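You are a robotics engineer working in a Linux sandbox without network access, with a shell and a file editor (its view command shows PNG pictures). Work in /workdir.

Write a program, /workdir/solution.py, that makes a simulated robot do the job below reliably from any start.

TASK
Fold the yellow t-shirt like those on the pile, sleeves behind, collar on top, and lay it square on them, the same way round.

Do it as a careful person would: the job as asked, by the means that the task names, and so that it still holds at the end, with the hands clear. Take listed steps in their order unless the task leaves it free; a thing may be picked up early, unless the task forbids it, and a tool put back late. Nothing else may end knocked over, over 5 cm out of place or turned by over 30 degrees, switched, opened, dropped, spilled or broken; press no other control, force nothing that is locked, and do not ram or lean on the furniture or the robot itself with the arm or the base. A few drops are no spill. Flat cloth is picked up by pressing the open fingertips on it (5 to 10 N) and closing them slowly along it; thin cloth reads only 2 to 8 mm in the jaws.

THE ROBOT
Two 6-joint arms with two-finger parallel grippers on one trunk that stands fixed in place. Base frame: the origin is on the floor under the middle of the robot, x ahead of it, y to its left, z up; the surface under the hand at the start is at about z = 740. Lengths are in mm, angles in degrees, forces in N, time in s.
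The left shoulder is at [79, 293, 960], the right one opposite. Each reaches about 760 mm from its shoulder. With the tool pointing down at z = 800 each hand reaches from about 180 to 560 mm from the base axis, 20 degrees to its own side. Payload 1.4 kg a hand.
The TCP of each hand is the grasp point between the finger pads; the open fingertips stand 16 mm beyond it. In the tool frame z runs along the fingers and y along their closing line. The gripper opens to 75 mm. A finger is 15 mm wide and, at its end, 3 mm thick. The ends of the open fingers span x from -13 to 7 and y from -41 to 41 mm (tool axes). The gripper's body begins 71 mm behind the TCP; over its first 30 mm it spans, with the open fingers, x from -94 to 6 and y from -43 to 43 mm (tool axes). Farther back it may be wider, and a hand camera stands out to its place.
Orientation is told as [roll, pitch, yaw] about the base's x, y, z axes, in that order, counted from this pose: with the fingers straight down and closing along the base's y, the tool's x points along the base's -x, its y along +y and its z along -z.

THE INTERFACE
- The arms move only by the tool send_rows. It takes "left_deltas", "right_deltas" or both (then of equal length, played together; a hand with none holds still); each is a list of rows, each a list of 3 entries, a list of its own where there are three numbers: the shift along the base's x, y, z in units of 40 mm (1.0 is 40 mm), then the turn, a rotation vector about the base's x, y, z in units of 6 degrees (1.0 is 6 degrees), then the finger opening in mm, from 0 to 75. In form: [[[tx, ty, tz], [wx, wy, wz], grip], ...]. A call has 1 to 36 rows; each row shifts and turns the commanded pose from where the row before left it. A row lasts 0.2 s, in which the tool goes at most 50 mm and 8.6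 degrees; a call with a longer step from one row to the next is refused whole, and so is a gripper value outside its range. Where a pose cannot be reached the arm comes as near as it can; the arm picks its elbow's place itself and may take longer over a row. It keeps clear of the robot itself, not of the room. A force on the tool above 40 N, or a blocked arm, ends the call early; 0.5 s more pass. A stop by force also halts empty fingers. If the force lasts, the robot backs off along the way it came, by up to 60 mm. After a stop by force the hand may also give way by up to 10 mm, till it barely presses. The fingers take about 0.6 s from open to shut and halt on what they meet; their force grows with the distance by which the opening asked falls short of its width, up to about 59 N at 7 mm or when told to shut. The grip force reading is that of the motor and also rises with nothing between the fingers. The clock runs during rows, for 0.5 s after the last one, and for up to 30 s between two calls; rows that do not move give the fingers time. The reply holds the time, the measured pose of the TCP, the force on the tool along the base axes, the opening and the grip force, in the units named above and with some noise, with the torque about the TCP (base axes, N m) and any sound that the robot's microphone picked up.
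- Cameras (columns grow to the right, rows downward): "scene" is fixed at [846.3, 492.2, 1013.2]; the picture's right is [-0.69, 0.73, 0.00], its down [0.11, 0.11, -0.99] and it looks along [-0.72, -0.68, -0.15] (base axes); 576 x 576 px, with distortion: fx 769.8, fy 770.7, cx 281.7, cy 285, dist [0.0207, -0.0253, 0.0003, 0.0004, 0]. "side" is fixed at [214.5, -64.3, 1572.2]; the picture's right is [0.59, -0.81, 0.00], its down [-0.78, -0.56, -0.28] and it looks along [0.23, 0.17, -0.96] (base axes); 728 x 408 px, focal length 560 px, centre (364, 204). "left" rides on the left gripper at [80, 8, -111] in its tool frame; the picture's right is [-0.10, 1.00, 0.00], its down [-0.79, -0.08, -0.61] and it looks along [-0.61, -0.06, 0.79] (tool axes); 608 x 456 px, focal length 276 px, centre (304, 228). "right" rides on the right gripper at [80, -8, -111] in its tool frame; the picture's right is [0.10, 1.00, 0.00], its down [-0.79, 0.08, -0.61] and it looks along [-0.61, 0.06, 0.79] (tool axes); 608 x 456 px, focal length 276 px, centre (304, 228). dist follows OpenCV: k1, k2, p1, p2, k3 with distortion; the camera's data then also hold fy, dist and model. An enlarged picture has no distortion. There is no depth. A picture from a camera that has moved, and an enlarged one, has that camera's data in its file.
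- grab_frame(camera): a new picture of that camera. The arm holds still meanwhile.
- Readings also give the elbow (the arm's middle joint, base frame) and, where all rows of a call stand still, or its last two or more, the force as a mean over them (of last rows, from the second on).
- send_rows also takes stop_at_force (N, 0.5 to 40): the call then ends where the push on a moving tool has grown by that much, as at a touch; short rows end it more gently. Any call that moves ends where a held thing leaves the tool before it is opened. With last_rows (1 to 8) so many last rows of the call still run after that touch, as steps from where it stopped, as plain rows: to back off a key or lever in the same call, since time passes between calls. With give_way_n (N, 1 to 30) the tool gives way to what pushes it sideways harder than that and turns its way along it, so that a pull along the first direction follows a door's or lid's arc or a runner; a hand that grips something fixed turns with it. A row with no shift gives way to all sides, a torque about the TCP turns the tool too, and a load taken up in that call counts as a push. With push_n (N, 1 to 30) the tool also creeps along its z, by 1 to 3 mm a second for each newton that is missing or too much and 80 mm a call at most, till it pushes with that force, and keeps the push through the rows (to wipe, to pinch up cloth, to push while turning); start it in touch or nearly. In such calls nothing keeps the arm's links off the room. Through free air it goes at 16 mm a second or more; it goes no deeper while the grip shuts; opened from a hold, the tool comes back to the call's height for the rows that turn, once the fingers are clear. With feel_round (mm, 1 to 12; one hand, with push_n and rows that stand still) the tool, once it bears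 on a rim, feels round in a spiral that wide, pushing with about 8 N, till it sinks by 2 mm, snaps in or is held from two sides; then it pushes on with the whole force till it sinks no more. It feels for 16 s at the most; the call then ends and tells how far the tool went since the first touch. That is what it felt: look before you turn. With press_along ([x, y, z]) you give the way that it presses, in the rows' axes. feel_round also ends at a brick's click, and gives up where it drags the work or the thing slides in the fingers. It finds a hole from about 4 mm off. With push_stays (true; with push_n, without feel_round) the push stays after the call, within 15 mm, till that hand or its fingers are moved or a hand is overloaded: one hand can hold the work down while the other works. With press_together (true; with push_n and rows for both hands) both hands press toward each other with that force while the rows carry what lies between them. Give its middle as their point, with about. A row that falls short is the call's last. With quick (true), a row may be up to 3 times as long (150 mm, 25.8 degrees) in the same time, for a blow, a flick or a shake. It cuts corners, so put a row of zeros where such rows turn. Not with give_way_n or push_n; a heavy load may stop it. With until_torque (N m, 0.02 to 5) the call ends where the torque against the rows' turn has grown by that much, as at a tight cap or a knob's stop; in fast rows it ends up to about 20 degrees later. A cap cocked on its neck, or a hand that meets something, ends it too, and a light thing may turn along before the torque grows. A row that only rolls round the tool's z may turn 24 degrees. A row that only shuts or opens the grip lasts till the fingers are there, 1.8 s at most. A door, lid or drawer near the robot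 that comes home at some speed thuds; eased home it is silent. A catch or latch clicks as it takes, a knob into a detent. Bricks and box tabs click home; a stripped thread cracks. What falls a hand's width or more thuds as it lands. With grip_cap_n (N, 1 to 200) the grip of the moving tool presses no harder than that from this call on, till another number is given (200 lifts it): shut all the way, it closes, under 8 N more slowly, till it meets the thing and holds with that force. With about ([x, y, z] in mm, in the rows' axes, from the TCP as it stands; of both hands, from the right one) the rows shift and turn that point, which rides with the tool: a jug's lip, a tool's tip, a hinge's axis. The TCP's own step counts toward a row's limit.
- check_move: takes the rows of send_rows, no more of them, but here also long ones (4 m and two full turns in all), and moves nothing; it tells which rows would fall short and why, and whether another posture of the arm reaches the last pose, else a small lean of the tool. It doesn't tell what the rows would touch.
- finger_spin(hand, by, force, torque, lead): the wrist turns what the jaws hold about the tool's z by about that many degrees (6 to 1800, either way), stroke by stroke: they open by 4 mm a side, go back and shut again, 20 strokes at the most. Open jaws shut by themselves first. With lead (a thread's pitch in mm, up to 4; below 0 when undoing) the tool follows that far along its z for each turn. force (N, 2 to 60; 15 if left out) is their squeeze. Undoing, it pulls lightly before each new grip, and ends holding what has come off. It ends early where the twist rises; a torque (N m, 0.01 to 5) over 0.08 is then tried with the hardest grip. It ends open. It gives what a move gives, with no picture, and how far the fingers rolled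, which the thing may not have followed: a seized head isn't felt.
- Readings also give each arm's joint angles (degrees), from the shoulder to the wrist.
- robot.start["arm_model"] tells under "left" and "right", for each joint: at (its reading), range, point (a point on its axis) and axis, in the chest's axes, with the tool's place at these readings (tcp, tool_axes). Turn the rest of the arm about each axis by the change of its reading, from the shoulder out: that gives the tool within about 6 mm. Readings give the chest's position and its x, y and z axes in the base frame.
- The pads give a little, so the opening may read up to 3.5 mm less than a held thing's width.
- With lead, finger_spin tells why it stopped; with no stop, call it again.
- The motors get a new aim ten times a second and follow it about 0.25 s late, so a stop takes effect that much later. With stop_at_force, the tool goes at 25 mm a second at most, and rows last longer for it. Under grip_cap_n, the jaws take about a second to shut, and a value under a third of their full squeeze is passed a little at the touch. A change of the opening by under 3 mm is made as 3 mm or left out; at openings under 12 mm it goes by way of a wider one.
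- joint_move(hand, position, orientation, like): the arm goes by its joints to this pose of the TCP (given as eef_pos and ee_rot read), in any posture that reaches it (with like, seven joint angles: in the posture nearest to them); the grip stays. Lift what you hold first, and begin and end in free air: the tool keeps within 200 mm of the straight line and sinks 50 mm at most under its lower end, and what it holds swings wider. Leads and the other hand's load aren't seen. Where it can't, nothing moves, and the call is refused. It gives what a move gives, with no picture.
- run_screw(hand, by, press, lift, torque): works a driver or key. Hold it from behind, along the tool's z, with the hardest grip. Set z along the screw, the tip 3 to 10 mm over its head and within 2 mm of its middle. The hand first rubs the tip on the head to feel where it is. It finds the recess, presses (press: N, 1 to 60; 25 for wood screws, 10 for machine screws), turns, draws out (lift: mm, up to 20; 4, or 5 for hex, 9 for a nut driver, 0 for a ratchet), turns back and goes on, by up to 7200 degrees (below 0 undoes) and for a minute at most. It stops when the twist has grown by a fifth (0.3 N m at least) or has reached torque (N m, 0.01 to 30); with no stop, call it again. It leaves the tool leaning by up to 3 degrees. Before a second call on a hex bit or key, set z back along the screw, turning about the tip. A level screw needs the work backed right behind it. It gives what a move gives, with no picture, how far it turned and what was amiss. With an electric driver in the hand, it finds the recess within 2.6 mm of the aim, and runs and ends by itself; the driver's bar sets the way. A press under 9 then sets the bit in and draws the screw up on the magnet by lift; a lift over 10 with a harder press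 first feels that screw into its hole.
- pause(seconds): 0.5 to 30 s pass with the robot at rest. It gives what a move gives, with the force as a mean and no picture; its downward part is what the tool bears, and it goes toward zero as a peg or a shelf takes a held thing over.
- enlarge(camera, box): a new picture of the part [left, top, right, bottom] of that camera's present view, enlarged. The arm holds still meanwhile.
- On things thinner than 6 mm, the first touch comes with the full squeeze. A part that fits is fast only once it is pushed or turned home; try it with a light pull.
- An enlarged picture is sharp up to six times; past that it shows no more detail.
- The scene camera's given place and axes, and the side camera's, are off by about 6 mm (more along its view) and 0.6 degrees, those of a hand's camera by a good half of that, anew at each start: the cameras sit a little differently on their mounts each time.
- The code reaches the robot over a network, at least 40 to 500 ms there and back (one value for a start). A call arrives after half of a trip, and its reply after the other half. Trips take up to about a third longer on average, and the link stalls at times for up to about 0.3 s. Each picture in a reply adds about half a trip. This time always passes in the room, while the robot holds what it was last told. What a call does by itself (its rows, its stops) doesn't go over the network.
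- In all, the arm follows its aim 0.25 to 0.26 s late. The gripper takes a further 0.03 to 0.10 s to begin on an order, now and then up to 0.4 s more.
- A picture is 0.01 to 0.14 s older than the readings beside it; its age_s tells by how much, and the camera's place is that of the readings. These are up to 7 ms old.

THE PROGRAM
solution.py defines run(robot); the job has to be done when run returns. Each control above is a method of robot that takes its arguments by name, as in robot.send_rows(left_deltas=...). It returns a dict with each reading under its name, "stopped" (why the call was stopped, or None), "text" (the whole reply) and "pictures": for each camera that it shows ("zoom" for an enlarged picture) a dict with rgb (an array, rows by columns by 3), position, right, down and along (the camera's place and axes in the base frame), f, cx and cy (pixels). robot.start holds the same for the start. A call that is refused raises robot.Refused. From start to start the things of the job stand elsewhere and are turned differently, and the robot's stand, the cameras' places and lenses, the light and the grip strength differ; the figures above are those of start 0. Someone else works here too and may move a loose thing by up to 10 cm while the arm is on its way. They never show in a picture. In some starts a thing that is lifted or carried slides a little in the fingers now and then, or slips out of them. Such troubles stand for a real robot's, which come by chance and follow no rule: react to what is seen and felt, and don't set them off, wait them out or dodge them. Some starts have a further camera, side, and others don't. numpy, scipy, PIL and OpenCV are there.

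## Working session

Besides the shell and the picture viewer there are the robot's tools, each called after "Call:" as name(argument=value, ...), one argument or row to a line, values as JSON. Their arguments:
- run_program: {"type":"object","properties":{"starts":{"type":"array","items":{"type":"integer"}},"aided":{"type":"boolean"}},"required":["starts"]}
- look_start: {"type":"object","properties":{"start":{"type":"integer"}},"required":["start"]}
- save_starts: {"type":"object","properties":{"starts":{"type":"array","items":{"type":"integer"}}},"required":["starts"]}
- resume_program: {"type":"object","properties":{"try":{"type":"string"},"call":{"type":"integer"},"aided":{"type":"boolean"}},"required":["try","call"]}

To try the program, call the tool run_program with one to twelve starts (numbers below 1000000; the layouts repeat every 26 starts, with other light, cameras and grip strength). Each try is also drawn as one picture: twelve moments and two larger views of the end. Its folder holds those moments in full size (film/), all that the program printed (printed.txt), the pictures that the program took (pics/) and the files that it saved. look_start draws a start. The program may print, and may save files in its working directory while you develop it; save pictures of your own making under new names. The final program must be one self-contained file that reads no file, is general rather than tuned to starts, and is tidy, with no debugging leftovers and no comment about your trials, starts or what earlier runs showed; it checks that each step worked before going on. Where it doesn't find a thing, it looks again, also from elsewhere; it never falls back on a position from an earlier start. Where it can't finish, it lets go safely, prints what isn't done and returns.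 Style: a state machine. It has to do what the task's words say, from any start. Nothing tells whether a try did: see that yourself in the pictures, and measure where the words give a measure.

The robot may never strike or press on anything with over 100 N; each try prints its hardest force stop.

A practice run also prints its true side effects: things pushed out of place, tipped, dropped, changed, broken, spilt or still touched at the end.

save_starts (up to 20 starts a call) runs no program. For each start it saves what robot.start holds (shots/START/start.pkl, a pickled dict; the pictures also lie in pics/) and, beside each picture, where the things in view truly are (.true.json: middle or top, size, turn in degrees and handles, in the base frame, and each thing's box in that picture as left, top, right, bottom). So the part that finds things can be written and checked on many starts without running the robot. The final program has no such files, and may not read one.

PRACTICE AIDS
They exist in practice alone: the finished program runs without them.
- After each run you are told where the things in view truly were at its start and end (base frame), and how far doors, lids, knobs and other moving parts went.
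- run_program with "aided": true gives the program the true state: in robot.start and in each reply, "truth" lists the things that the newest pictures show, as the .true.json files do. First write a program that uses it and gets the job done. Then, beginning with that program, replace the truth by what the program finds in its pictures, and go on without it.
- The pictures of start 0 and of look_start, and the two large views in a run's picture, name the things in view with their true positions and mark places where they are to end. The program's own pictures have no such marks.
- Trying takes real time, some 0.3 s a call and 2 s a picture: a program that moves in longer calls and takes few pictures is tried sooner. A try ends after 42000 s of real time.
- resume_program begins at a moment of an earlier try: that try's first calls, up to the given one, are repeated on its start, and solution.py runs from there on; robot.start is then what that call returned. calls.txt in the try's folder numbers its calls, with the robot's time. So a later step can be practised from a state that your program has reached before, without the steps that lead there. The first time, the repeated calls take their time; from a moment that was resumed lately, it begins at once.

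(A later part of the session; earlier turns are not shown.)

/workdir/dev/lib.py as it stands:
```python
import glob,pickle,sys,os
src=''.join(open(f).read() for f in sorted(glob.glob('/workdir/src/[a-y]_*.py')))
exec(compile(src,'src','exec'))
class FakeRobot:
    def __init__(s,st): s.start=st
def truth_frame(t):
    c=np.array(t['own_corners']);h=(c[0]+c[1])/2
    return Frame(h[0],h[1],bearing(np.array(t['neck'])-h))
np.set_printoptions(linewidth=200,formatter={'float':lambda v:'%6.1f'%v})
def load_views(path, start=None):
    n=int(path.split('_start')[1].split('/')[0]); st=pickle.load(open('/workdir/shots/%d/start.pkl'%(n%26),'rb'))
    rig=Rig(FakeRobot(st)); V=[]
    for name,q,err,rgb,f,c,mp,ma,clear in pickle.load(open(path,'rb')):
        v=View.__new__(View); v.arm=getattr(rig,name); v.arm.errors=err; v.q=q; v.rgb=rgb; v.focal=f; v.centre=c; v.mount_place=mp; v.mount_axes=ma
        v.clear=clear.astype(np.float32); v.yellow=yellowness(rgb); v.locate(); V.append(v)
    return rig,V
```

```bash
cd /workdir && cat src/a_motion.py
```

```text
"""Fold a t-shirt that lies face down and lay it square on the pile beside it."""
from collections import Counter

import cv2
import numpy as np
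from scipy.spatial.transform import Rotation

TABLE = 740.0                                   # height of the work surface
UP = np.array([0.0, 0.0, 1.0])
TOOL_DOWN = np.diag([-1.0, 1.0, -1.0])
TIP = np.array([-3.0, 0.0, 16.0])               # between the fingertips, tool axes
JOINTS = [0, 1, 3, 4, 5, 6]                     # the readings that are real joints
STICTION = np.array([0.35, 1.1, 1.0, 1.1, 0.4, 0.7])     # degrees a joint trails its aim
SOFTNESS = np.array([0.72, 0.72, 0.72, 5.7, 5.7, 5.7])   # degrees per N m
CAMERA = np.array([83.0, 0.0, -127.0])          # a hand's camera from the fingertips, tool axes


class Trouble(Exception):
    """A step could not be carried out as planned."""


# ---------------------------------------------------------------- geometry

def turn(axis, degrees):
    """Rotation matrix about a unit axis."""
    x, y, z = axis
    c, s = np.cos(np.radians(degrees)), np.sin(np.radians(degrees))
    k = 1 - c
    return np.array([[c + x * x * k, x * y * k - z * s, x * z * k + y * s],
                     [y * x * k + z * s, c + y * y * k, y * z * k - x * s],
                     [z * x * k - y * s, z * y * k + x * s, c + z * z * k]])


def rotvec(matrix):
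    return Rotation.from_matrix(matrix).as_rotvec(degrees=True)


def from_rotvec(vector):
    angle = np.linalg.norm(vector)
    return turn(vector / angle, angle) if angle > 1e-9 else np.eye(3)


def attitude(roll=0.0, pitch=0.0, yaw=0.0):
    """Tool axes for the robot's own roll, pitch and yaw."""
    return turn(UP, yaw) @ turn((0, 1, 0), pitch) @ turn((1, 0, 0), roll) @ TOOL_DOWN


def heading(degrees):
    return np.array([np.cos(np.radians(degrees)), np.sin(np.radians(degrees)), 0.0])


def bearing(vector):
    return float(np.degrees(np.arctan2(vector[1], vector[0])))


def wrap(degrees):
    return (degrees + 180.0) % 360.0 - 180.0


def ease(count):
    """Fractions of a motion that starts and ends softly, without the leading zero."""
    t = np.arange(1, count + 1) / count
    return 0.4 * t + 0.6 * (3 - 2 * t) * t * t


class Frame:
    """A place on the table: u runs along the heading, v to its left."""

    def __init__(self, x, y, angle):
        self.origin = np.array([x, y, 0.0])
        self.angle = float(angle)
        self.u, self.v = heading(angle), heading(angle + 90)

    def point(self, u, v, z=TABLE):
        return self.origin + np.multiply.outer(u, self.u) + np.multiply.outer(v, self.v) + z * UP

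    def local(self, points):
        offset = np.asarray(points)[..., :2] - self.origin[:2]
        return np.stack([offset @ self.u[:2], offset @ self.v[:2]], -1)


class Pose:
    """Fingertip place, tool axes, finger opening and downward press of one hand."""

    def __init__(self, tip, axes, grip, press=0.0):
        self.tip, self.axes, self.grip, self.press = np.array(tip, float), axes, grip, press

    def but(self, shift=0.0, **changes):
        fields = dict(tip=self.tip + shift, axes=self.axes, grip=self.grip, press=self.press)
        return Pose(**{**fields, **changes})

    def toward(self, other, t):
        axes = from_rotvec(t * rotvec(other.axes @ self.axes.T)) @ self.axes
        return Pose(self.tip + t * (other.tip - self.tip), axes,
                    self.grip + t * (other.grip - self.grip),
                    self.press + t * (other.press - self.press))


# ---------------------------------------------------------------- the arms

class Arm:
    """Kinematics, calibration and command state of one arm."""

    def __init__(self, name, start):
        model, chest = start["arm_model"][name], np.array(start["chest position"])
        self.name, self.side = name, 1 if name == "left" else -1
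        self.zero = np.array(model["at"])[JOINTS]
        self.limits = np.array(model["range"])[JOINTS]
        self.points = np.array(model["point"])[JOINTS] + chest
        axes = np.array(model["axis"])[JOINTS]
        self.axes = axes / np.linalg.norm(axes, axis=1)[:, None]
        self.tcp = np.array(model["tcp"]) + chest
        self.tool = Rotation.from_matrix(np.array(model["tool_axes"]).T).as_matrix()
        self.errors = np.zeros(15)      # joint zeros, camera turn and shift, base shift
        self.read(start)
        self.aim = self.q.copy()        # the joint angles that the robot is commanded to
        self.trim = np.zeros(6)
        self.goal = self.pose()

    def read(self, reply):
        self.q = np.array(reply[self.name + "_joint angles"])[JOINTS]
        self.gap = reply[self.name + "_finger_gap"]

    def holds(self):
        """Whether there is cloth between the jaws."""
        return self.goal.grip == 0 and 0.6 < self.gap < 25

    def chain(self, q):
        """TCP, tool axes, and every joint's point and axis at these joint angles."""
        rot, shift, points, axes = np.eye(3), np.zeros(3), [], []
        for point, axis, angle in zip(self.points, self.axes, q - self.zero):
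            points.append(rot @ point + shift)
            axes.append(rot @ axis)
            step = turn(axis, angle)
            shift = shift + rot @ (point - step @ point)
            rot = rot @ step
        return rot @ self.tcp + shift, rot @ self.tool, np.array(points), np.array(axes)

    def true_chain(self, q, errors=None):
        errors = self.errors if errors is None else errors
        tcp, tool, points, axes = self.chain(q + errors[:6])
        return tcp + errors[12:], tool, points + errors[12:], axes

    def pose(self, q=None):
        tcp, tool, _, _ = self.true_chain(self.q if q is None else q)
        return Pose(tcp + tool @ TIP, tool, self.gap)

    def solve(self, pose, seed=None, margin=3.5):
        """Joint readings that put the hand at the pose, or None."""
        q = np.array(self.q if seed is None else seed)
        target = pose.tip - pose.axes @ TIP
        low, high = self.limits[:, 0] + margin, self.limits[:, 1] - margin
        low[2] = 20 + margin                    # the elbow is never stretched straight
        for _ in range(40):
            tcp, tool, points, axes = self.true_chain(q)
            miss = np.r_[target - tcp, 200 * np.radians(rotvec(pose.axes @ tool.T))]
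            if np.linalg.norm(miss) < 0.3:
                return q
            jacobian = np.c_[np.cross(axes, tcp - points), 200 * axes].T
            step = np.degrees(jacobian.T @ np.linalg.solve(jacobian @ jacobian.T + 100 * np.eye(6), miss))
            moved = np.clip(q + step * min(1.0, 25 / np.abs(step).max()), low, high)
            if np.abs(moved - q).max() < 0.01:
                break
            q = moved
        return None

    def leans(self, tips, yaws, least=0.0):
        """For a path of tips, tool axes that lean about the closing line no more than reach demands."""
        pitches, q = [least], self.zero
        for tip, yaw in zip(tips, np.broadcast_to(yaws, len(tips))):
            tip = tip + 15 * heading(bearing(tip - self.points[0]))       # reach to spare
            for pitch in np.arange(max(least, pitches[-1] - 4), 62, 2):
                found = self.solve(Pose(tip, attitude(0, -pitch, yaw), 0), q, margin=5)
                if found is not None:
                    break
            else:
                raise Trouble(f"the {self.name} hand does not reach {np.round(tip)}")
            q = found
            pitches.append(pitch)
        steps = np.abs(np.subtract.outer(np.arange(len(tips)), np.arange(len(tips))))
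        pitches = (np.array(pitches[1:]) - 3.0 * steps).max(1)
        return [attitude(0, -pitch, yaw) for pitch, yaw in zip(pitches, np.broadcast_to(yaws, len(tips)))]

    def within_reach(self, path, seed=None):
        """The path with the tool tipped away from the shoulder, or toward it, as far as reach demands."""
        def tipped(pose, degrees):
            return pose.but(axes=turn(heading(bearing(pose.tip - self.points[0]) + 90), -degrees) @ pose.axes)
        needs, q = [], self.q if seed is None else seed
        for pose in path:
            last = needs[-1] if needs else 0
            for degrees in sorted(range(-40, 70, 2), key=lambda d: abs(d - np.sign(last) * max(abs(last) - 4, 0))):
                found = self.solve(tipped(pose, degrees), q, margin=5)
                if found is not None:
                    break
            else:
                raise Trouble(f"the {self.name} hand does not reach {np.round(pose.tip)}")
            q = found
            needs.append(degrees)
        slope = 2.5 * np.abs(np.subtract.outer(np.arange(len(path)), np.arange(len(path))))
        needs = np.maximum(needs - slope, 0).max(1) + np.minimum(needs + slope, 0).min(1)
        return [tipped(pose, degrees) for pose, degrees in zip(path, needs)]

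    def aims(self, poses):
        """Joint commands for the poses, with a lead for friction and for the press."""
        q, commands = self.q, []
        drag = np.clip((self.aim - self.q) / STICTION, -1, 1)
        for pose in poses:
            ahead = self.solve(pose, q, margin=1)
            if ahead is None:
                raise Trouble(f"the {self.name} hand does not reach {np.round(pose.tip)}")
            drag = np.clip(drag + (ahead - q) / 0.25, -1, 1)
            q = ahead
            _, _, points, axes = self.true_chain(q)
            torque = np.cross(axes, pose.tip - points) @ (-pose.press * UP) / 1000
            command = q + STICTION * drag + SOFTNESS * torque + self.trim
            commands.append(np.clip(command, self.limits[:, 0] + 1.5, self.limits[:, 1] - 1.5))
        return commands

    def rows(self, commands, grips):
        """Rows for send_rows, and for each the share that it uses of the longest step allowed."""
        tcp, tool, _, _ = self.chain(self.aim)
        rows, shares = [], []
        for command, grip in zip(commands, grips):
            next_tcp, next_tool, _, _ = self.chain(command)
            shift, spin = next_tcp - tcp, rotvec(next_tool @ tool.T)
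            rows.append([(shift / 40).tolist(), (spin / 6).tolist(), float(np.clip(grip, 0, 75))])
            shares.append(max(np.linalg.norm(shift) / 48, np.linalg.norm(spin) / 8.3))
            tcp, tool = next_tcp, next_tool
        return rows, shares


class Rig:
    """Moves both arms along poses given in true coordinates."""

    def __init__(self, robot):
        self.robot = robot
        self.left, self.right = Arm("left", robot.start), Arm("right", robot.start)
        self.arms = (self.left, self.right)
        self.doubted = None             # where the shirt was last thought to have moved from

    def other(self, arm):
        return self.right if arm is self.left else self.left

    def take(self, reply):
        for arm in self.arms:
            arm.read(reply)

    def plan(self, paths):
        """Rows for paths played together; a step that is too long is split."""
        count = max(len(path) for path in paths.values())
        paths = {arm: path + [path[-1]] * (count - len(path)) for arm, path in paths.items()}
        aims = {arm: arm.aims(path) for arm, path in paths.items()}
        shares = [arm.rows(aims[arm], [0] * count)[1] for arm in paths]
        parts = np.ceil(np.max(shares, 0) * 1.02 + 1e-6).astype(int)
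        plans = {}
        for arm, path in paths.items():
            commands, grips = [], []
            for before, after, pose, n in zip([arm.aim] + aims[arm], aims[arm], path, parts):
                commands += [before + (after - before) * k / n for k in range(1, n + 1)]
                grips += [pose.grip] * n
            plans[arm] = commands, arm.rows(commands, grips)[0]
        return plans

    def follow(self, paths):
        """Play one list of poses per arm. Raises Trouble where the robot stops or falls short."""
        plans = self.plan(paths)
        count = len(next(iter(plans.values()))[0])
        for first in range(0, count, 36):
            last = min(first + 36, count)
            deltas = {arm.name + "_deltas": rows[first:last] for arm, (_, rows) in plans.items()}
            reply = self.robot.send_rows(**deltas)
            self.take(reply)
            short = [f"{key}: {reply[key]}" for key in reply if "out of reach" in key]
            if reply["stopped"] or short:
                for arm in paths:
                    arm.aim, arm.trim = arm.q.copy(), np.zeros(6)
                    arm.goal = arm.pose().but(grip=paths[arm][0].grip)
                raise Trouble(str(reply["stopped"] or short[0]))
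            for arm, (commands, _) in plans.items():
                arm.aim = commands[last - 1]
        for arm, path in paths.items():
            arm.goal = path[-1]

    def carry(self, paths):
        """Follow paths on which the tools may tip as reach demands."""
        self.follow({arm: arm.within_reach(path) for arm, path in paths.items()})

    def hindrance(self, paths):
        """What keeps the arms from following the paths; nothing if they stay clear of the robot and of each other."""
        stride = -(-max(len(path) for path in paths.values()) // 35)
        thinned = {arm: path[stride - 1::stride] + path[-1:] for arm, path in paths.items()}
        try:
            deltas = {arm.name + "_deltas": arm.rows(arm.aims(path), [pose.grip for pose in path])[0]
                      for arm, path in thinned.items()}
        except Trouble as trouble:
            return str(trouble)
        verdict = self.robot.check_move(**deltas)["text"]
        return "" if "every row is in reach" in verdict else verdict

    def allows(self, paths):
        return not self.hindrance(paths)

    @staticmethod
    def line(legs, speed=30.0, spin=6.0):
        """Straight paths of equal length, for {arm: (from, to)}; speeds are per row."""
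        count = 1
        for start, end in legs.values():
            count = max(count, np.linalg.norm(end.tip - start.tip) / speed,
                        np.linalg.norm(rotvec(end.axes @ start.axes.T)) / spin)
        return {arm: [start.toward(end, t).but(grip=end.grip) for t in ease(int(np.ceil(count)))]
                for arm, (start, end) in legs.items()}

    def route(self, *stations, speed=30.0, spin=6.0):
        """Paths through stations, each a dict of poses by arm."""
        at = {arm: arm.goal for station in stations for arm in station}
        paths = {arm: [] for arm in at}
        for station in stations:
            legs = {arm: (at[arm], station.get(arm, at[arm])) for arm in at}
            for arm, part in self.line(legs, speed, spin).items():
                paths[arm] += part
            at.update(station)
        return paths

    def go(self, *stations, speed=30.0, spin=6.0):
        self.follow(self.route(*stations, speed=speed, spin=spin))

    def sweep(self, station):
        """Paths to a station through free air, straight in the joints."""
        legs, count = {}, 1
        for arm, pose in station.items():
            start, end = arm.solve(arm.goal, margin=0), arm.solve(pose, arm.zero)
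            if end is None:
                raise Trouble(f"the {arm.name} hand does not reach {np.round(pose.tip)}")
            legs[arm] = arm.q if start is None else start, end
            count = max(count, np.linalg.norm(pose.tip - arm.goal.tip) / 36,
                        np.linalg.norm(rotvec(pose.axes @ arm.goal.axes.T)) / 6.3)
        paths = {}
        for arm, (start, end) in legs.items():
            floor = min(arm.goal.tip[2], station[arm].tip[2])
            poses = [arm.pose(start + t * (end - start)) for t in ease(int(count) + 1)]
            paths[arm] = [pose.but(max(floor - pose.tip[2], 0) * UP, grip=station[arm].grip) for pose in poses]
        return paths

    def tries(self, station):
        """Move to the station if there is a clear way; tells whether there was."""
        for way in (self.sweep, self.route):
            paths = way(station)
            if self.allows(paths):
                self.follow(paths)
                return True
        return False

    def travel(self, station):
        """Bring empty hands to a station: together, or one by one with the other out of the way."""
        station = {arm: arm.within_reach([pose], arm.zero)[0] for arm, pose in station.items()}
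        if self.tries(station):
            return
        waiting = [arm for arm in self.arms if not arm.holds()]
        for lift in (0, 0, 40):
            for arm in waiting if lift else ():
                self.tries({arm: arm.within_reach([arm.goal.but(lift * UP)])[0]})
            waiting = [arm for arm in waiting if not self.tries({arm: self.rest(arm)})]
        for arm, pose in station.items():
            if not self.tries({arm: pose}):
                raise Trouble(f"the {arm.name} hand finds no clear way to {np.round(pose.tip)}")

    @staticmethod
    def rest(arm):
        return Pose((340, arm.side * 250, 945), attitude(), 0)

    def withdraw(self):
        """From any state: open the jaws, lift the hands and bring the arms to rest by their joints."""
        for arm in self.arms:
            lift = np.clip(TABLE + 150 - arm.pose().tip[2], 0, 120)
            rows = [[[0, 0, share * lift / 40], [0, 0, 0], 30] for share in (0, 0.1, 0.2, 0.2, 0.25, 0.25)]
            self.take(self.robot.send_rows(**{arm.name + "_deltas": rows}))
        for arm in self.arms:
            pose = self.rest(arm)
            q = arm.solve(pose, arm.zero)
            tcp, tool, _, _ = arm.chain(q)
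            angles = Rotation.from_matrix(tool @ TOOL_DOWN.T).as_euler("xyz", degrees=True)
            try:
                self.take(self.robot.joint_move(hand=arm.name, position=tcp.tolist(), orientation=angles.tolist(),
                                                like=np.insert(q, 2, 0).tolist()))
            except self.robot.Refused:
                q, pose = arm.q.copy(), arm.pose()
            arm.aim, arm.goal = q, pose.but(grip=30)

    def settle(self, arms):
        """Take out what friction has left between the hands and their goals."""
        for attempt in range(2):
            off = [arm for arm in arms if np.linalg.norm(arm.pose().tip - arm.goal.tip) > 2]
            if not off:
                break
            for arm in off:
                wanted = arm.solve(arm.goal, margin=0)
                if attempt and wanted is not None:
                    arm.trim = np.clip(0.8 * (wanted - arm.q), -1.5, 1.5)
            self.follow({arm: [arm.goal] * 2 for arm in off})
        for arm in arms:
            arm.trim = np.zeros(6)
```

```bash
cd /workdir && cat src/c_skills.py
```

```text
# ---------------------------------------------------------------- looking

def shoot(rig, arm):
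    return View(rig, arm, rig.robot.grab_frame(camera=arm.name)["pictures"][arm.name])


def look(rig, *stations):
    views = []
    for station in stations:
        rig.travel(station)
        views += [shoot(rig, arm) for arm in station]
    return views


def mirrored(rig, tip, yaw=0.0, pitch=0.0, middle=0.0):
    """A pose for the left hand and its mirror image for the right, fingers shut."""
    return {arm: Pose((tip[0], middle + arm.side * tip[1], tip[2]), attitude(0, pitch, arm.side * yaw), 0)
            for arm in rig.arms}


def vantage(arm, target, yaw, distance):
    """A pose whose camera has the target in the part of its picture that the fingers leave free."""
    across = heading(bearing(target - arm.points[0]) + 90)
    for lean in sorted(range(-20, 55, 5), key=abs):
        axes = turn(across, -lean) @ attitude(0, 0, yaw)
        camera = target - distance * (turn(axes[:, 1], -20) @ axes[:, 2])
        pose = Pose(camera - axes @ CAMERA, axes, 0)
        if arm.solve(pose, arm.zero, margin=6) is not None:
            return pose
    raise Trouble(f"the {arm.name} camera cannot be brought over {np.round(target)}")


def look_across(rig, middle):
    """Views of cloth in front of the robot, by both hands from its two sides."""
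    x, y = np.clip(middle[:2], (340, -60), (445, 60))
    return look(rig, *[mirrored(rig, (x + step, 115, 935), -90, -18, y) for step in (-35, 35)])


def look_round(rig, arm, middle):
    """Views of a folded shirt by one hand, from above its two sides."""
    out = bearing(middle - arm.points[0])
    first = 1 if wrap(bearing(-arm.goal.axes[:, 0]) - out) > 0 else -1
    stations = [{arm: vantage(arm, middle + step * heading(out), out + 80 * side, 330)}
                for side, step in ((first, -35), (first, 35), (-first, 35), (-first, -35))]
    other = rig.other(arm)
    if np.linalg.norm(other.goal.tip - rig.rest(other).tip) > 20:
        rig.travel({other: rig.rest(other), **stations[0]})
    return look(rig, *stations)


def doubt(rig, patch):
    """Ask for a new look at a shirt that seems to have moved, unless such a look has found it at this very place."""
    middle = patch.points[patch.mask].mean(0)
    if rig.doubted is None or np.linalg.norm(middle - rig.doubted) > 10:
        rig.doubted = middle
        raise Trouble("the shirt does not seem to be where it was")


def confirm(rig, arm, patch):
    """From just above the shirt, make sure that it still lies where it was measured. Gives the view."""
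    view = shoot(rig, arm)
    if patch.missing(view) > 0.18:
        doubt(rig, patch)
    return view


# ---------------------------------------------------------------- handling cloth

FRONT = 204.0                                   # a low camera nearer than this meets the robot's mount
HOLDS = np.array([(45, 125), (45, -125), (365, 135), (365, -135)])      # places to press on a flat shirt
HEM_CORNER, SLEEVE_END = (4, 171), (301, 239)   # where a flat shirt's side is pinched
BOTH_PLIES = 1.25                               # the jaws' least opening on a shirt's front and back together
HEM_ROLLS = (25, 45)                            # the hand rolls the hem over, from the pinch to laying it down
JAWS, BEFORE, UNDER = 50, 22, 15                # scooping up an edge: the opening, and the finger's way outside and under it
BALANCE = 0.47                                  # the share of its length at which a folded shirt hangs level
# The hand's way over the pile, as (distance short of the place, height above the pile, lean of the tool).
ONTO_PILE = ((198, 25, 35), (128, 55, 25), (91, 88, 18), (53, 120, 12), (25, 88, 12), (2, 53, 14), (-15, 22, 18))


def touch(rig, poses, force):
    """Set the fingertips down on the poses from above and press with the force."""
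    rig.go({arm: pose.but(22 * UP) for arm, pose in poses.items()})
    rig.settle(poses)
    rig.follow({arm: [pose.but(height * UP) for height in (18, 13, 9, 5, 2)]
                + [pose.but(press=share * force) for share in (0.2, 0.5, 0.8, 1)] for arm, pose in poses.items()})
    for _ in range(4):
        rise = {arm: arm.pose().tip[2] - arm.goal.tip[2] for arm in poses}
        off = [arm for arm in poses if abs(rise[arm]) > 1.5]
        if not off:
            return
        rig.follow({arm: [arm.goal.but(rise[arm] * UP)] for arm in off})


def press_along(rig, paths, force):
    """From above the paths' beginnings: press on the cloth, move it along them and lift off."""
    touch(rig, {arm: path[0] for arm, path in paths.items()}, force)
    rig.follow({arm: [pose.but((arm.goal.tip[2] - path[0].tip[2]) * UP, press=force) for pose in path[1:]]
                for arm, path in paths.items()})
    rig.carry({arm: [arm.goal.but(height * UP, press=0) for height in (0, 8, 25, 55)] for arm in paths})


def hold_pairs(start, end):
    """Pairs of holds for sliding a flat shirt, those first that pull the cloth rather than push it."""
    grid = np.stack(np.meshgrid(np.arange(10, 440, 20.0), np.arange(-250, 251, 20.0)), -1).reshape(-1, 2)
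    cloth = grid[[cv2.pointPolygonTest(np.float32(outline(PATTERN)), point, False) > 0 for point in grid.tolist()]]
    drag = start.local(end.point(*cloth.T)) - cloth
    drag /= np.linalg.norm(drag, axis=1)[:, None] + 1e-6
    centre = cloth.mean(0)
    load = np.r_[drag.mean(0), ((cloth - centre) * drag[:, ::-1]).mean(0) @ (1, -1)]

    def pushing(pair):
        a, b = pair - centre
        forces = np.linalg.lstsq([[1, 0, 1, 0], [0, 1, 0, 1], [-a[1], a[0], -b[1], b[0]]], load, rcond=None)[0]
        apart = (a - b) / np.linalg.norm(a - b)
        return min(sum(1.3 * np.linalg.norm(force) - force @ arm / np.linalg.norm(arm)
                       for force, arm in ((forces[:2] + t * apart, a), (forces[2:] - t * apart, b)))
                   for t in np.linspace(-0.5, 1, 16))
    return sorted(HOLDS[[(0, 1), (2, 3), (2, 1), (0, 3), (2, 0), (1, 3)]], key=pushing)


def slide(rig, start, end, pairs):
    """Slide the shirt from one frame to another, each hand pressing on it, with the first pair in reach."""
    count = int(np.linalg.norm(start.point(*HOLDS.T) - end.point(*HOLDS.T), axis=1).max() / 12) + 2
    frames = [Frame(*(start.origin + t * (end.origin - start.origin))[:2], start.angle + t * wrap(end.angle - start.angle))
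              for t in np.r_[0, ease(count)]]

    def path(arm, hold, other, yaw, lean):
        taut = 3 * (hold - other) / np.linalg.norm(hold - other)
        tips = [frame.point(*(hold + taut * min(1, k / 3)), CLOTH) for k, frame in enumerate(frames)]
        if hold[0] < PATTERN[1, 0]:
            axes = [attitude(0, -lean, -arm.side * yaw)] * len(tips)
        else:
            axes = arm.leans([tip + 60 * UP for tip in tips], bearing(tips[-1] - arm.points[0]))
        return [Pose(tip, tool, 0) for tip, tool in zip(tips, axes)]

    for left, right in pairs:
        for posture in ((80, 30), (80, 40), (0, -8), (45, 0)):
            try:
                paths = {rig.left: path(rig.left, left, right, *posture), rig.right: path(rig.right, right, left, *posture)}
            except Trouble:
                continue
            above = {arm: poses[0].but(60 * UP) for arm, poses in paths.items()}
            if rig.allows({arm: [above[arm]] + [pose.but(-5 * UP, press=4) for pose in poses] + [poses[-1].but(50 * UP)]
                           for arm, poses in paths.items()}) and rig.tries(above):
                press_along(rig, paths, 4)
                return
    raise Trouble("the hands do not reach the shirt")


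def shove(rig, arm, patch, start, end, spin):
    """Move a folded shirt under the two open fingertips, from start to end, and turn it on the way."""
    first, last = (bearing(point - arm.points[0]) for point in (start, end))
    count = int(max(abs(spin) / 6, np.linalg.norm(end - start) / 12)) + 2
    turned, shares = spin + np.clip(spin, -4.5, 4.5), np.r_[0, ease(count)]      # the cloth follows a little late
    yaws = ((first + last - turned) / 2 if abs(spin) > 30 else last - turned) + shares * turned
    tips = [np.r_[(start + t * (end - start))[:2], TABLE + 8] for t in shares]
    path = [Pose(tip, tool, 75) for tip, tool in zip(tips, arm.leans(tips, yaws))]
    rig.travel({arm: path[0].but(85 * UP, grip=0)})
    confirm(rig, arm, patch)
    rig.follow({arm: [arm.goal.but(grip=75)]})
    press_along(rig, {arm: path}, 3)


def closing_line(pose, toward):
    """The direction along the jaws' closing line that points most nearly the given way."""
    return pose.axes[:, 1] * np.sign(pose.axes[:, 1] @ toward)


def astride(arm, edge, inward):
    """Open jaws across a flat edge: one finger bears on the table just outside it, the other on the cloth."""
    opening = 33
    tip = edge + heading(inward) * opening / 2
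    axes = arm.leans([tip - 8 * UP, tip + 30 * UP] * 2, wrap(2 * (inward - 90)) / 2, -6)[1]
    return Pose(tip, turn(heading(inward + 90), -2.5) @ axes, opening)


def pinch(rig, grips):
    """Pinch up cloth, for {arm: (pose, inward)}: the inner finger stays and the outer one closes on it."""
    for _ in range(3):
        touch(rig, {arm: pose for arm, (pose, _) in grips.items()}, 6)
        rig.follow({arm: [arm.goal.but(t * pose.grip / 2 * closing_line(pose, heading(inward)), grip=(1 - t) * pose.grip)
                          for t in np.arange(1, 9) / 8] for arm, (pose, inward) in grips.items()})
        grips = {arm: (pose.but((-3 if arm.holds() else 9) * heading(inward)), inward)
                 for arm, (pose, inward) in grips.items() if arm.gap < BOTH_PLIES}
        if not grips:
            return
        rig.follow({arm: [arm.goal.but(height * UP, grip=pose.grip, press=0) for height in (3, 6, 15, 22)]
                    for arm, (pose, _) in grips.items()})
    raise Trouble("the fingers do not get hold of the cloth")


def letting_go(pose, toward, wipe):
    """Open the jaws in a direction, wipe the pinched curl flat that way, and draw the hand back."""
    line = closing_line(pose, toward)
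    path = [pose.but(k / 2 * line * (1, 1, 0) + abs(k / 2 * line[2]) * UP, grip=k, press=0) for k in (12, 18, 24)]
    level = line * (1, 1, 0) / np.linalg.norm(line[:2])
    path += [path[-1].but(t * wipe * level) for t in (0.2, 0.4, 0.6, 0.8, 1.0)]
    return path + [path[-1].but(k * (0.6 * UP - 0.5 * pose.axes[:, 2])) for k in (10, 28, 50)]


def carry_over(rig, paths, toward, wipes):
    """Carry pinched cloth along the paths and let go. If a hand loses it, the other lays it back."""
    try:
        rig.follow(paths)
    except Trouble:
        holding = [arm for arm in paths if arm.holds()]
        if holding:
            reached = min(np.argmin([np.linalg.norm(pose.tip - arm.goal.tip) for pose in paths[arm]]) for arm in holding)
            rig.follow({arm: [pose.but(8 * UP) for pose in path[reached::-1]] for arm, path in paths.items()})
            rig.carry({arm: letting_go(arm.goal, -toward, 20) for arm in paths})
        raise
    rig.carry({arm: letting_go(arm.goal, toward, wipes[arm]) for arm in paths})


def take_side(rig, arm, frame, side, edge, pattern):
    """Pinch the shirt's side at edge, a (u, distance from the middle). Gives the frame as this hand finds it.

    With a pattern, the shirt is flat here and the hand's camera checks its place from close by."""
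    point, other = frame.point(edge[0], side * edge[1], CLOTH), rig.other(arm)
    aside = {} if other.holds() else {other: Pose((400, other.side * 330, 900), attitude(), 0)}
    slants = frame.angle - side * np.array([59, 52, 44, 34, 24])
    for inward in slants:
        pose = astride(arm, point, inward)
        if (pose.tip + pose.axes @ CAMERA)[0] > FRONT or inward == slants[-1]:
            rig.travel({arm: pose.but(55 * UP, grip=0), **aside})
            if rig.allows({arm: [pose, pose.but(-5 * UP - 6 * frame.u, press=6)]}):
                break
    shift = np.zeros(3)
    if pattern is not None:
        found, _, share = fit_shirt([shoot(rig, arm)], frame, pattern, False)
        if share > 0.08:
            shift = found.point(edge[0], side * edge[1], CLOTH) - point
        elif not other.holds():
            raise Trouble("the shirt does not seem to be where it was")
    pinch(rig, {arm: (pose.but(shift), inward)})
    return Frame(*(frame.origin + shift)[:2], frame.angle)


def flap_path(arm, frame, side, line, yaw, rolls, height, haste):
    """The arc on which a hand lays the cloth that it holds over a line, given as a distance from the middle.

    With haste above 1 the hand turns to its last yaw early, which keeps it farther from the other hand."""
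    u, v = frame.local(arm.goal.tip) * (1, side)
    flap, shares = max(v - line, 15), ease(16)
    along, up = np.cos(np.pi * shares), np.sin(np.pi * shares)
    across = v + flap * (along - 1 - 0.15 * up) + 22 * shares        # with slack for the round of the fold
    heights = arm.goal.tip[2] + (0.8 * flap + 8) * up + height * shares
    tips = [frame.point(u, side * offset, z) for offset, z in zip(across, heights)]
    first = bearing(turn(frame.u, -side * rolls[0]) @ arm.goal.axes[:, 1]) - 90
    axes = arm.leans(tips, first + np.minimum(haste * shares, 1) * wrap(frame.angle - side * yaw - first))
    return arm.within_reach([Pose(tip, turn(frame.u, side * np.interp(t, (0, 1), rolls)) @ tool, 0)
                             for t, tip, tool in zip(shares, tips, axes)])


def fold_side(rig, frame, side, hem, sleeve, lines, layer, pattern=None):
    """Fold one side in, by its hem, its sleeve or both; lines are the fold's distances from the middle there."""
    across, beside = (rig.right, rig.left) if side > 0 else (rig.left, rig.right)
    flaps = {}
    if hem is not None:
        found = take_side(rig, across, frame, side, hem, pattern)
        rig.go({across: across.goal.but(3 * UP, press=0, axes=turn(frame.u, side * HEM_ROLLS[0]) @ across.goal.axes)})
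        if not across.holds():
            raise Trouble("the hem has slipped from the fingers")
        flaps[across] = found, side, lines[0], 10, HEM_ROLLS, 5
    if sleeve is not None:
        found = take_side(rig, beside, frame, side, sleeve, pattern)
        flaps[beside] = found, side, lines[1], 30, (0, 0), 16 + 8 * layer
    for haste in (1, 1.6, 2.6):
        paths = {arm: flap_path(arm, *flap, haste) for arm, flap in flaps.items()}
        if rig.allows({arm: [pose.but((arm is across) * 8 * frame.u) for pose in path] for arm, path in paths.items()}):
            break
    carry_over(rig, paths, -side * frame.v, {across: 0, beside: 38})
    rig.carry(rig.route({arm: arm.goal.but(arm.side * 70 * frame.v + 20 * UP) for arm in paths}))


def collar_path(arm, strip, length, sideways, lean, roll):
    """The way of a hand that holds a shoulder: up, over and down at a slant, so that the strip rolls over itself."""
    frame, path = strip.frame, []
    first, v = frame.local(arm.goal.tip)
    last = Pose(0, turn(frame.v, -roll) @ attitude(0, -lean, frame.angle - arm.side * 80), 0)
    foot = strip.length - 2 * length + 28 - roll - lean        # where the falling leg would meet the table
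    half = (first - foot) / 2
    for t in ease(22):
        u = first + t * (foot + 26 - first)
        height = np.hypot(half, 60) - np.hypot(u - foot - half, 60)
        tip = frame.point(u, v + arm.side * min(8 * t, 2) + t * sideways, arm.goal.tip[2] + height)
        path.append(Pose(tip, arm.goal.toward(last, t).axes, 0))
    return arm.within_reach(path)


def fold_collar(rig, strip, length, offset):
    """Take the strip by its shoulders and lay them on the hem, at an offset to the side, so that it ends as long as asked."""
    frame, grips, wipe = strip.frame, {}, 25
    _, right, left = np.median(strip.patch.sides(strip.length - 65, strip.length - 35), 0)
    for arm, v in ((rig.left, left - 12), (rig.right, right + 12)):
        edge = frame.point(np.median(strip.patch.ends(v - 7, v + 7)[:, 2]), v, CLOTH)
        inward = frame.angle - arm.side * 135
        grips[arm] = astride(arm, edge - 5 * heading(inward), inward), inward
    rig.travel({arm: pose.but(45 * UP, grip=0) for arm, (pose, _) in grips.items()})
    for arm in rig.arms:
        confirm(rig, arm, strip.patch)
    rig.follow({arm: [arm.goal.but(grip=pose.grip)] for arm, (pose, _) in grips.items()})
    pinch(rig, grips)
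    lean, roll = 27, 8
    for _ in range(6):
        paths = {arm: collar_path(arm, strip, length, offset - (left + right) / 2, lean, roll) for arm in rig.arms}
        wholes = {arm: path + letting_go(path[-1], -frame.u, wipe) for arm, path in paths.items()}
        hindrance = rig.hindrance({arm: [pose.but(-3 * arm.side * frame.v) for pose in path] for arm, path in wholes.items()})
        if not hindrance:
            break
        lean, roll = (lean + 4, roll) if "other arm" in hindrance else (lean, roll - 4)
    carry_over(rig, paths, -frame.u, dict.fromkeys(rig.arms, wipe))


def leaning(arm, frame, tip, pitch, lean):
    """A pose at the tip that leans across the frame toward the other arm, and how much of that lean is out of reach."""
    for lack in range(0, 61, 3):
        pose = Pose(tip, turn(frame.u, arm.side * (lack - lean)) @ attitude(0, -pitch, frame.angle), 0)
        if arm.solve(pose, arm.zero, margin=6) is not None:
            break
    return pose, lack


def lower_finger(pose):
    return pose.tip - pose.grip / 2 * closing_line(pose, UP)


def skim(rig, arm, way, length):
    """From a touch of the table, move the lower fingertip along it, so lightly that it does not stick."""
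    start = lower_finger(arm.pose())
    rig.follow({arm: [arm.goal.but((arm.pose().tip[2] + 1 - arm.goal.tip[2]) * UP, press=0)]})
    for done, aim in zip((0, 0.3, 0.55, 1, 1), (0.3, 0.55, 1, 1, 1)):
        moved = lower_finger(arm.pose()) - start
        stuck = moved @ way < done * length - 6
        if done == 1 and not stuck:
            break
        rise = 2.5 if stuck else np.clip(1 - moved[2], -4, 0)
        rig.go({arm: arm.goal.but((aim - done) * length * way + rise * UP)}, speed=5)


def scoop(rig, arm, pose, way):
    """Slip the lower finger under the edge of a folded shirt and shut the jaws on it.

    The upper finger comes straight down, so that it does not shift the top layer against the others."""
    touch(rig, {arm: pose}, 2)
    if arm.pose().tip[2] > pose.tip[2] + 12:
        raise Trouble("the finger does not get down beside the shirt")
    skim(rig, arm, way, BEFORE + UNDER)
    dive = JAWS / 2 * closing_line(pose, UP) * (1, 1, -1)
    rig.follow({arm: [arm.goal.but(t * (dive + 8 * t * UP), grip=(1 - t) * JAWS) for t in np.arange(1, 9) / 8]})


def has_all_layers(rig, arm, frame, along, edge):
    """Whether a hand has lifted the whole edge of a folded shirt: it is thick in the jaws, or the table under it is bare."""
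    if not 3 < arm.gap < 6.5:
        return arm.gap > 3
    view = shoot(rig, arm)
    under = frame.point(*np.meshgrid(along + np.arange(-10, 31, 5), edge - arm.side * np.arange(8, 21, 4)), CLOTH)
    return (sample(view.yellow, view.project(under)) > 0.3).mean() < 0.5


def put_back(rig, arm, pose, way):
    """Lay a scooped edge down again, open the jaws upward and draw the lower finger out."""
    rig.go({arm: pose.but(3 * UP)}, speed=10)
    rig.follow({arm: [arm.goal.but(k / 2 * closing_line(pose, UP), grip=k) for k in (14, 22, 30)]})
    rig.carry(rig.route({arm: arm.goal.but(15 * UP - 45 * way)}, speed=10))


def smooth_out(rig, arm, outward):
    """Open the jaws outward and stroke the edge that they held flat."""
    line = closing_line(arm.goal, outward) * (1, 1, 0)
    path = [arm.goal.but(k / 2 * line, grip=k) for k in (14, 22, 30)]
    path += [path[-1].but(t * (45 * outward - 5 * UP)) for t in np.arange(1, 7) / 6]
    rig.carry({arm: path + [path[-1].but(k * (UP + 0.4 * outward)) for k in (8, 20, 38, 60)]})


def draw_onto(rig, arm, package, pile, top):
    """Take the folded shirt by the side next to the pile, draw it up over the pile and lay it down.

    The shirt always trails at a slant: hanging, it would fall open, and flat, it would drag the pile along."""
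    def stations(u, v, pitch):
        u += (pile.length - package.length) / 2
        return [leaning(arm, pile.frame, pile.frame.point(u, v - side * short, top + height), pitch, lean)
                for short, height, lean in ONTO_PILE]

    def near_edge(patch):
        return np.median(patch.sides(along - 15, along + 15)[:, 2 if side > 0 else 1])
    side, frame, along = arm.side, package.frame, BALANCE * package.length
    edge, way = near_edge(package.patch), -side * frame.v
    room = abs(pile.frame.local(frame.point(along, edge))[1]) - pile.width / 2 - BEFORE
    lean = min(58, np.degrees(np.arctan2(room, top - TABLE + 25)))
    for pitch in range(0, 41, 5):
        pose, lack = leaning(arm, frame, frame.point(along, edge, TABLE + 20), pitch, lean)
        if lack < 4 and max(lack for _, lack in stations(along + 8, side * 60, pitch)) < 10:
            break
    pose = Pose(frame.point(along, edge + side * BEFORE, TABLE + 2) + JAWS / 2 * closing_line(pose, UP), pose.axes, JAWS)
    rig.travel({arm: pose.but(70 * UP, grip=0)})
    if not abs(near_edge(Patch([confirm(rig, arm, package.patch)], frame, (along, 0), CLOTH)) - edge) < 20:
        doubt(rig, package.patch)
    scoop(rig, arm, pose, way)
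    shut, (u, v) = arm.goal, frame.local(arm.pose().tip)
    rig.carry(rig.route({arm: leaning(arm, frame, frame.point(u, v + side * 10, TABLE + 58), pitch, 48)[0]}, speed=10))
    if not has_all_layers(rig, arm, frame, along, edge):
        put_back(rig, arm, shut, way)
        raise Trouble("the jaws do not hold all layers of the shirt")
    rig.carry(rig.route(*[{arm: pose} for pose, _ in stations(u, v, pitch)], speed=16))
    smooth_out(rig, arm, side * pile.frame.v)
```

```bash
cd /workdir && cat dev/build.sh; cat dev/sheet.py; ls dev; ls runs/041_start2784; cat runs/041_start2784/printed.txt | cut -c1-250
```

```text
#!/bin/bash
# usage: build.sh [variant files]  -> /workdir/solution.py ; without arguments the clean program
cd /workdir
if [ $# -gt 0 ]; then cat src/[a-y]_*.py dev/hook.py "$@" > ${TARGET:-solution.py}; else cat src/[a-y]_*.py > ${TARGET:-solution.py}; fi
python3 -m py_compile ${TARGET:-solution.py}
"""contact sheet: sheet.py RUN kind[,kind] [starts...] ; one column per start, one row per picked look"""
import sys,re,ast; sys.path.insert(0,'/workdir/dev')
from lib import *
exec(open('/workdir/dev/relief.py').read())
def truths(d):
    out={}
    for l in open(d+'/out.txt'):
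        if l.startswith('TRUTH') and not l.startswith('TRUTH trace'): out[l.split()[1]]=ast.literal_eval(l[l.index('{'):])
    return out
def top(V,f,span,z,cell=1.25,power=12,one=None):
    us=np.arange(span[0][1],span[0][0],-cell); vs=np.arange(span[1][1],span[1][0],-cell)
    P=f.point(*np.meshgrid(us,vs,indexing='ij'),z); im=0; tot=0
    for v in (V if one is None else [V[one]]):
        px,o=v.project(P),P-v.place
        w=(sample(v.clear,px)>.99)*(o@v.axes[:,2]>30)*(o[...,2]**2/(o**2).sum(-1))**power
        im=im+w[...,None]*sample(v.rgb,px); tot=tot+w
    return np.ascontiguousarray((im/np.maximum(tot,1e-30)[...,None]).astype(np.uint8)[...,::-1])
def label(im,t): cv2.putText(im,t,(3,14),0,0.5,(0,0,255),1,cv2.LINE_AA); return im
def grid(rows):
    h=[max(i.shape[0] for i in r) for r in rows]; W=max(sum(i.shape[1]+2 for i in r) for r in rows); out=np.zeros((sum(h)+2*len(h),W,3),np.uint8); y=0
    for r,hh in zip(rows,h):
        x=0
        for i in r: out[y:y+i.shape[0],x:x+i.shape[1]]=i; x+=i.shape[1]+2
        y+=hh+2
    return out
def dirs(run,starts=()): return sorted([d for d in glob.glob('/workdir/runs/%s_*'%run) if not starts or d.split('start')[1] in starts],key=lambda d:int(d.split('start')[1]))
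def looks(d,kind): return sorted(glob.glob(d+'/v_??_%s.pkl'%kind))
if __name__=='__main__':
    rows=[]
    for spec in sys.argv[2].split(','):
        kind,i=spec.split(':'); row=[]
        for d in dirs(sys.argv[1],sys.argv[3:]):
            L=looks(d,kind)
            try: p=L[int(i)]
            except IndexError: continue
            rig,V=load_views(p); n=d.split('start')[1]
            if kind in('check_side','check_strip','check_flat'):
                x0=250 if kind!='check_strip' else 205
                t=truths(d).get(os.path.basename(p)[2:-4]); y=t['neck'][1] if t else 10
                im=top(V,Frame(x0,y/2+5,0),((0,500),(-135,135)),748,1.9)
            else:
                t=truths(d)[os.path.basename(p)[2:-4]]; c=np.array(t['centre'] if kind!='inspect' else t['pile'][0]); z=765 if kind!='inspect' else 825
                a=0 if kind!='inspect' else t['pile'][1]+90
                im=top(V,Frame(*c[:2],a),((-150,150),(-140,140)),z,1.6)
            row.append(label(im,n+' '+os.path.basename(p)[2:4]))
        rows.append(row)
    cv2.imwrite('/workdir/dev/v.jpg',grid(rows),[cv2.IMWRITE_JPEG_QUALITY,88])
__pycache__
build.sh
camfit.py
collar_stats.py
conf.py
crop.py
dbg.py
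dry.py
dry_old.py
e1.py
e10.py
e11.py
e2.py
e3.py
e4.py
e5.py
e6.py
e7.py
e8.py
e9.py
ed.py
ends.py
ends2.py
fin.py
fric.py
gf.pkl
globfit.py
hm.py
hook.py
kin.py
last.sh
lens.py
lib.py
m_right.jpg
m_scene.jpg
m_side.jpg
mont.py
obs.py
pic.py
piles.pkl
relief.py
shear.py
sheet.py
show.py
snaps.py
src_old
src_old2
src_old3
src_old4
src_old5
src_old6
src_old7
stiff.py
sum.sh
survey.py
t10.py
t11.py
t3.py
t4.py
t5.py
t6.py
t7.py
t8.py
t9.py
t_cal.py
t_mask.py
t_pile.py
t_pile2.py
t_reach.py
t_stereo.py
tpl.py
tplfit.py
v.jpg
v0.py
v1.py
v2.jpg
v2.py
v3.py
v4.py
v5.py
v6.py
v7.py
v8.py
v9.py
widths.py
x1.py
x2.py
x3.py
x4.py
x_parts.py
x_resume.py
x_slide.py
calls.txt
film
film.png
out.txt
pics
printed.txt
solution.py
st_000_find_shirt.pkl
st_020_find_pile.pkl
st_036_find_pile.pkl
st_052_find_pile.pkl
v_01_find_shirt.pkl
v_02_find_pile.pkl
v_03_find_pile.pkl
v_04_find_pile.pkl
Trouble in find_pile: no pile is in sight
Trouble in find_pile: no pile is in sight
Trouble in find_pile: no pile is in sight
Not done: the shirt is not folded.
```

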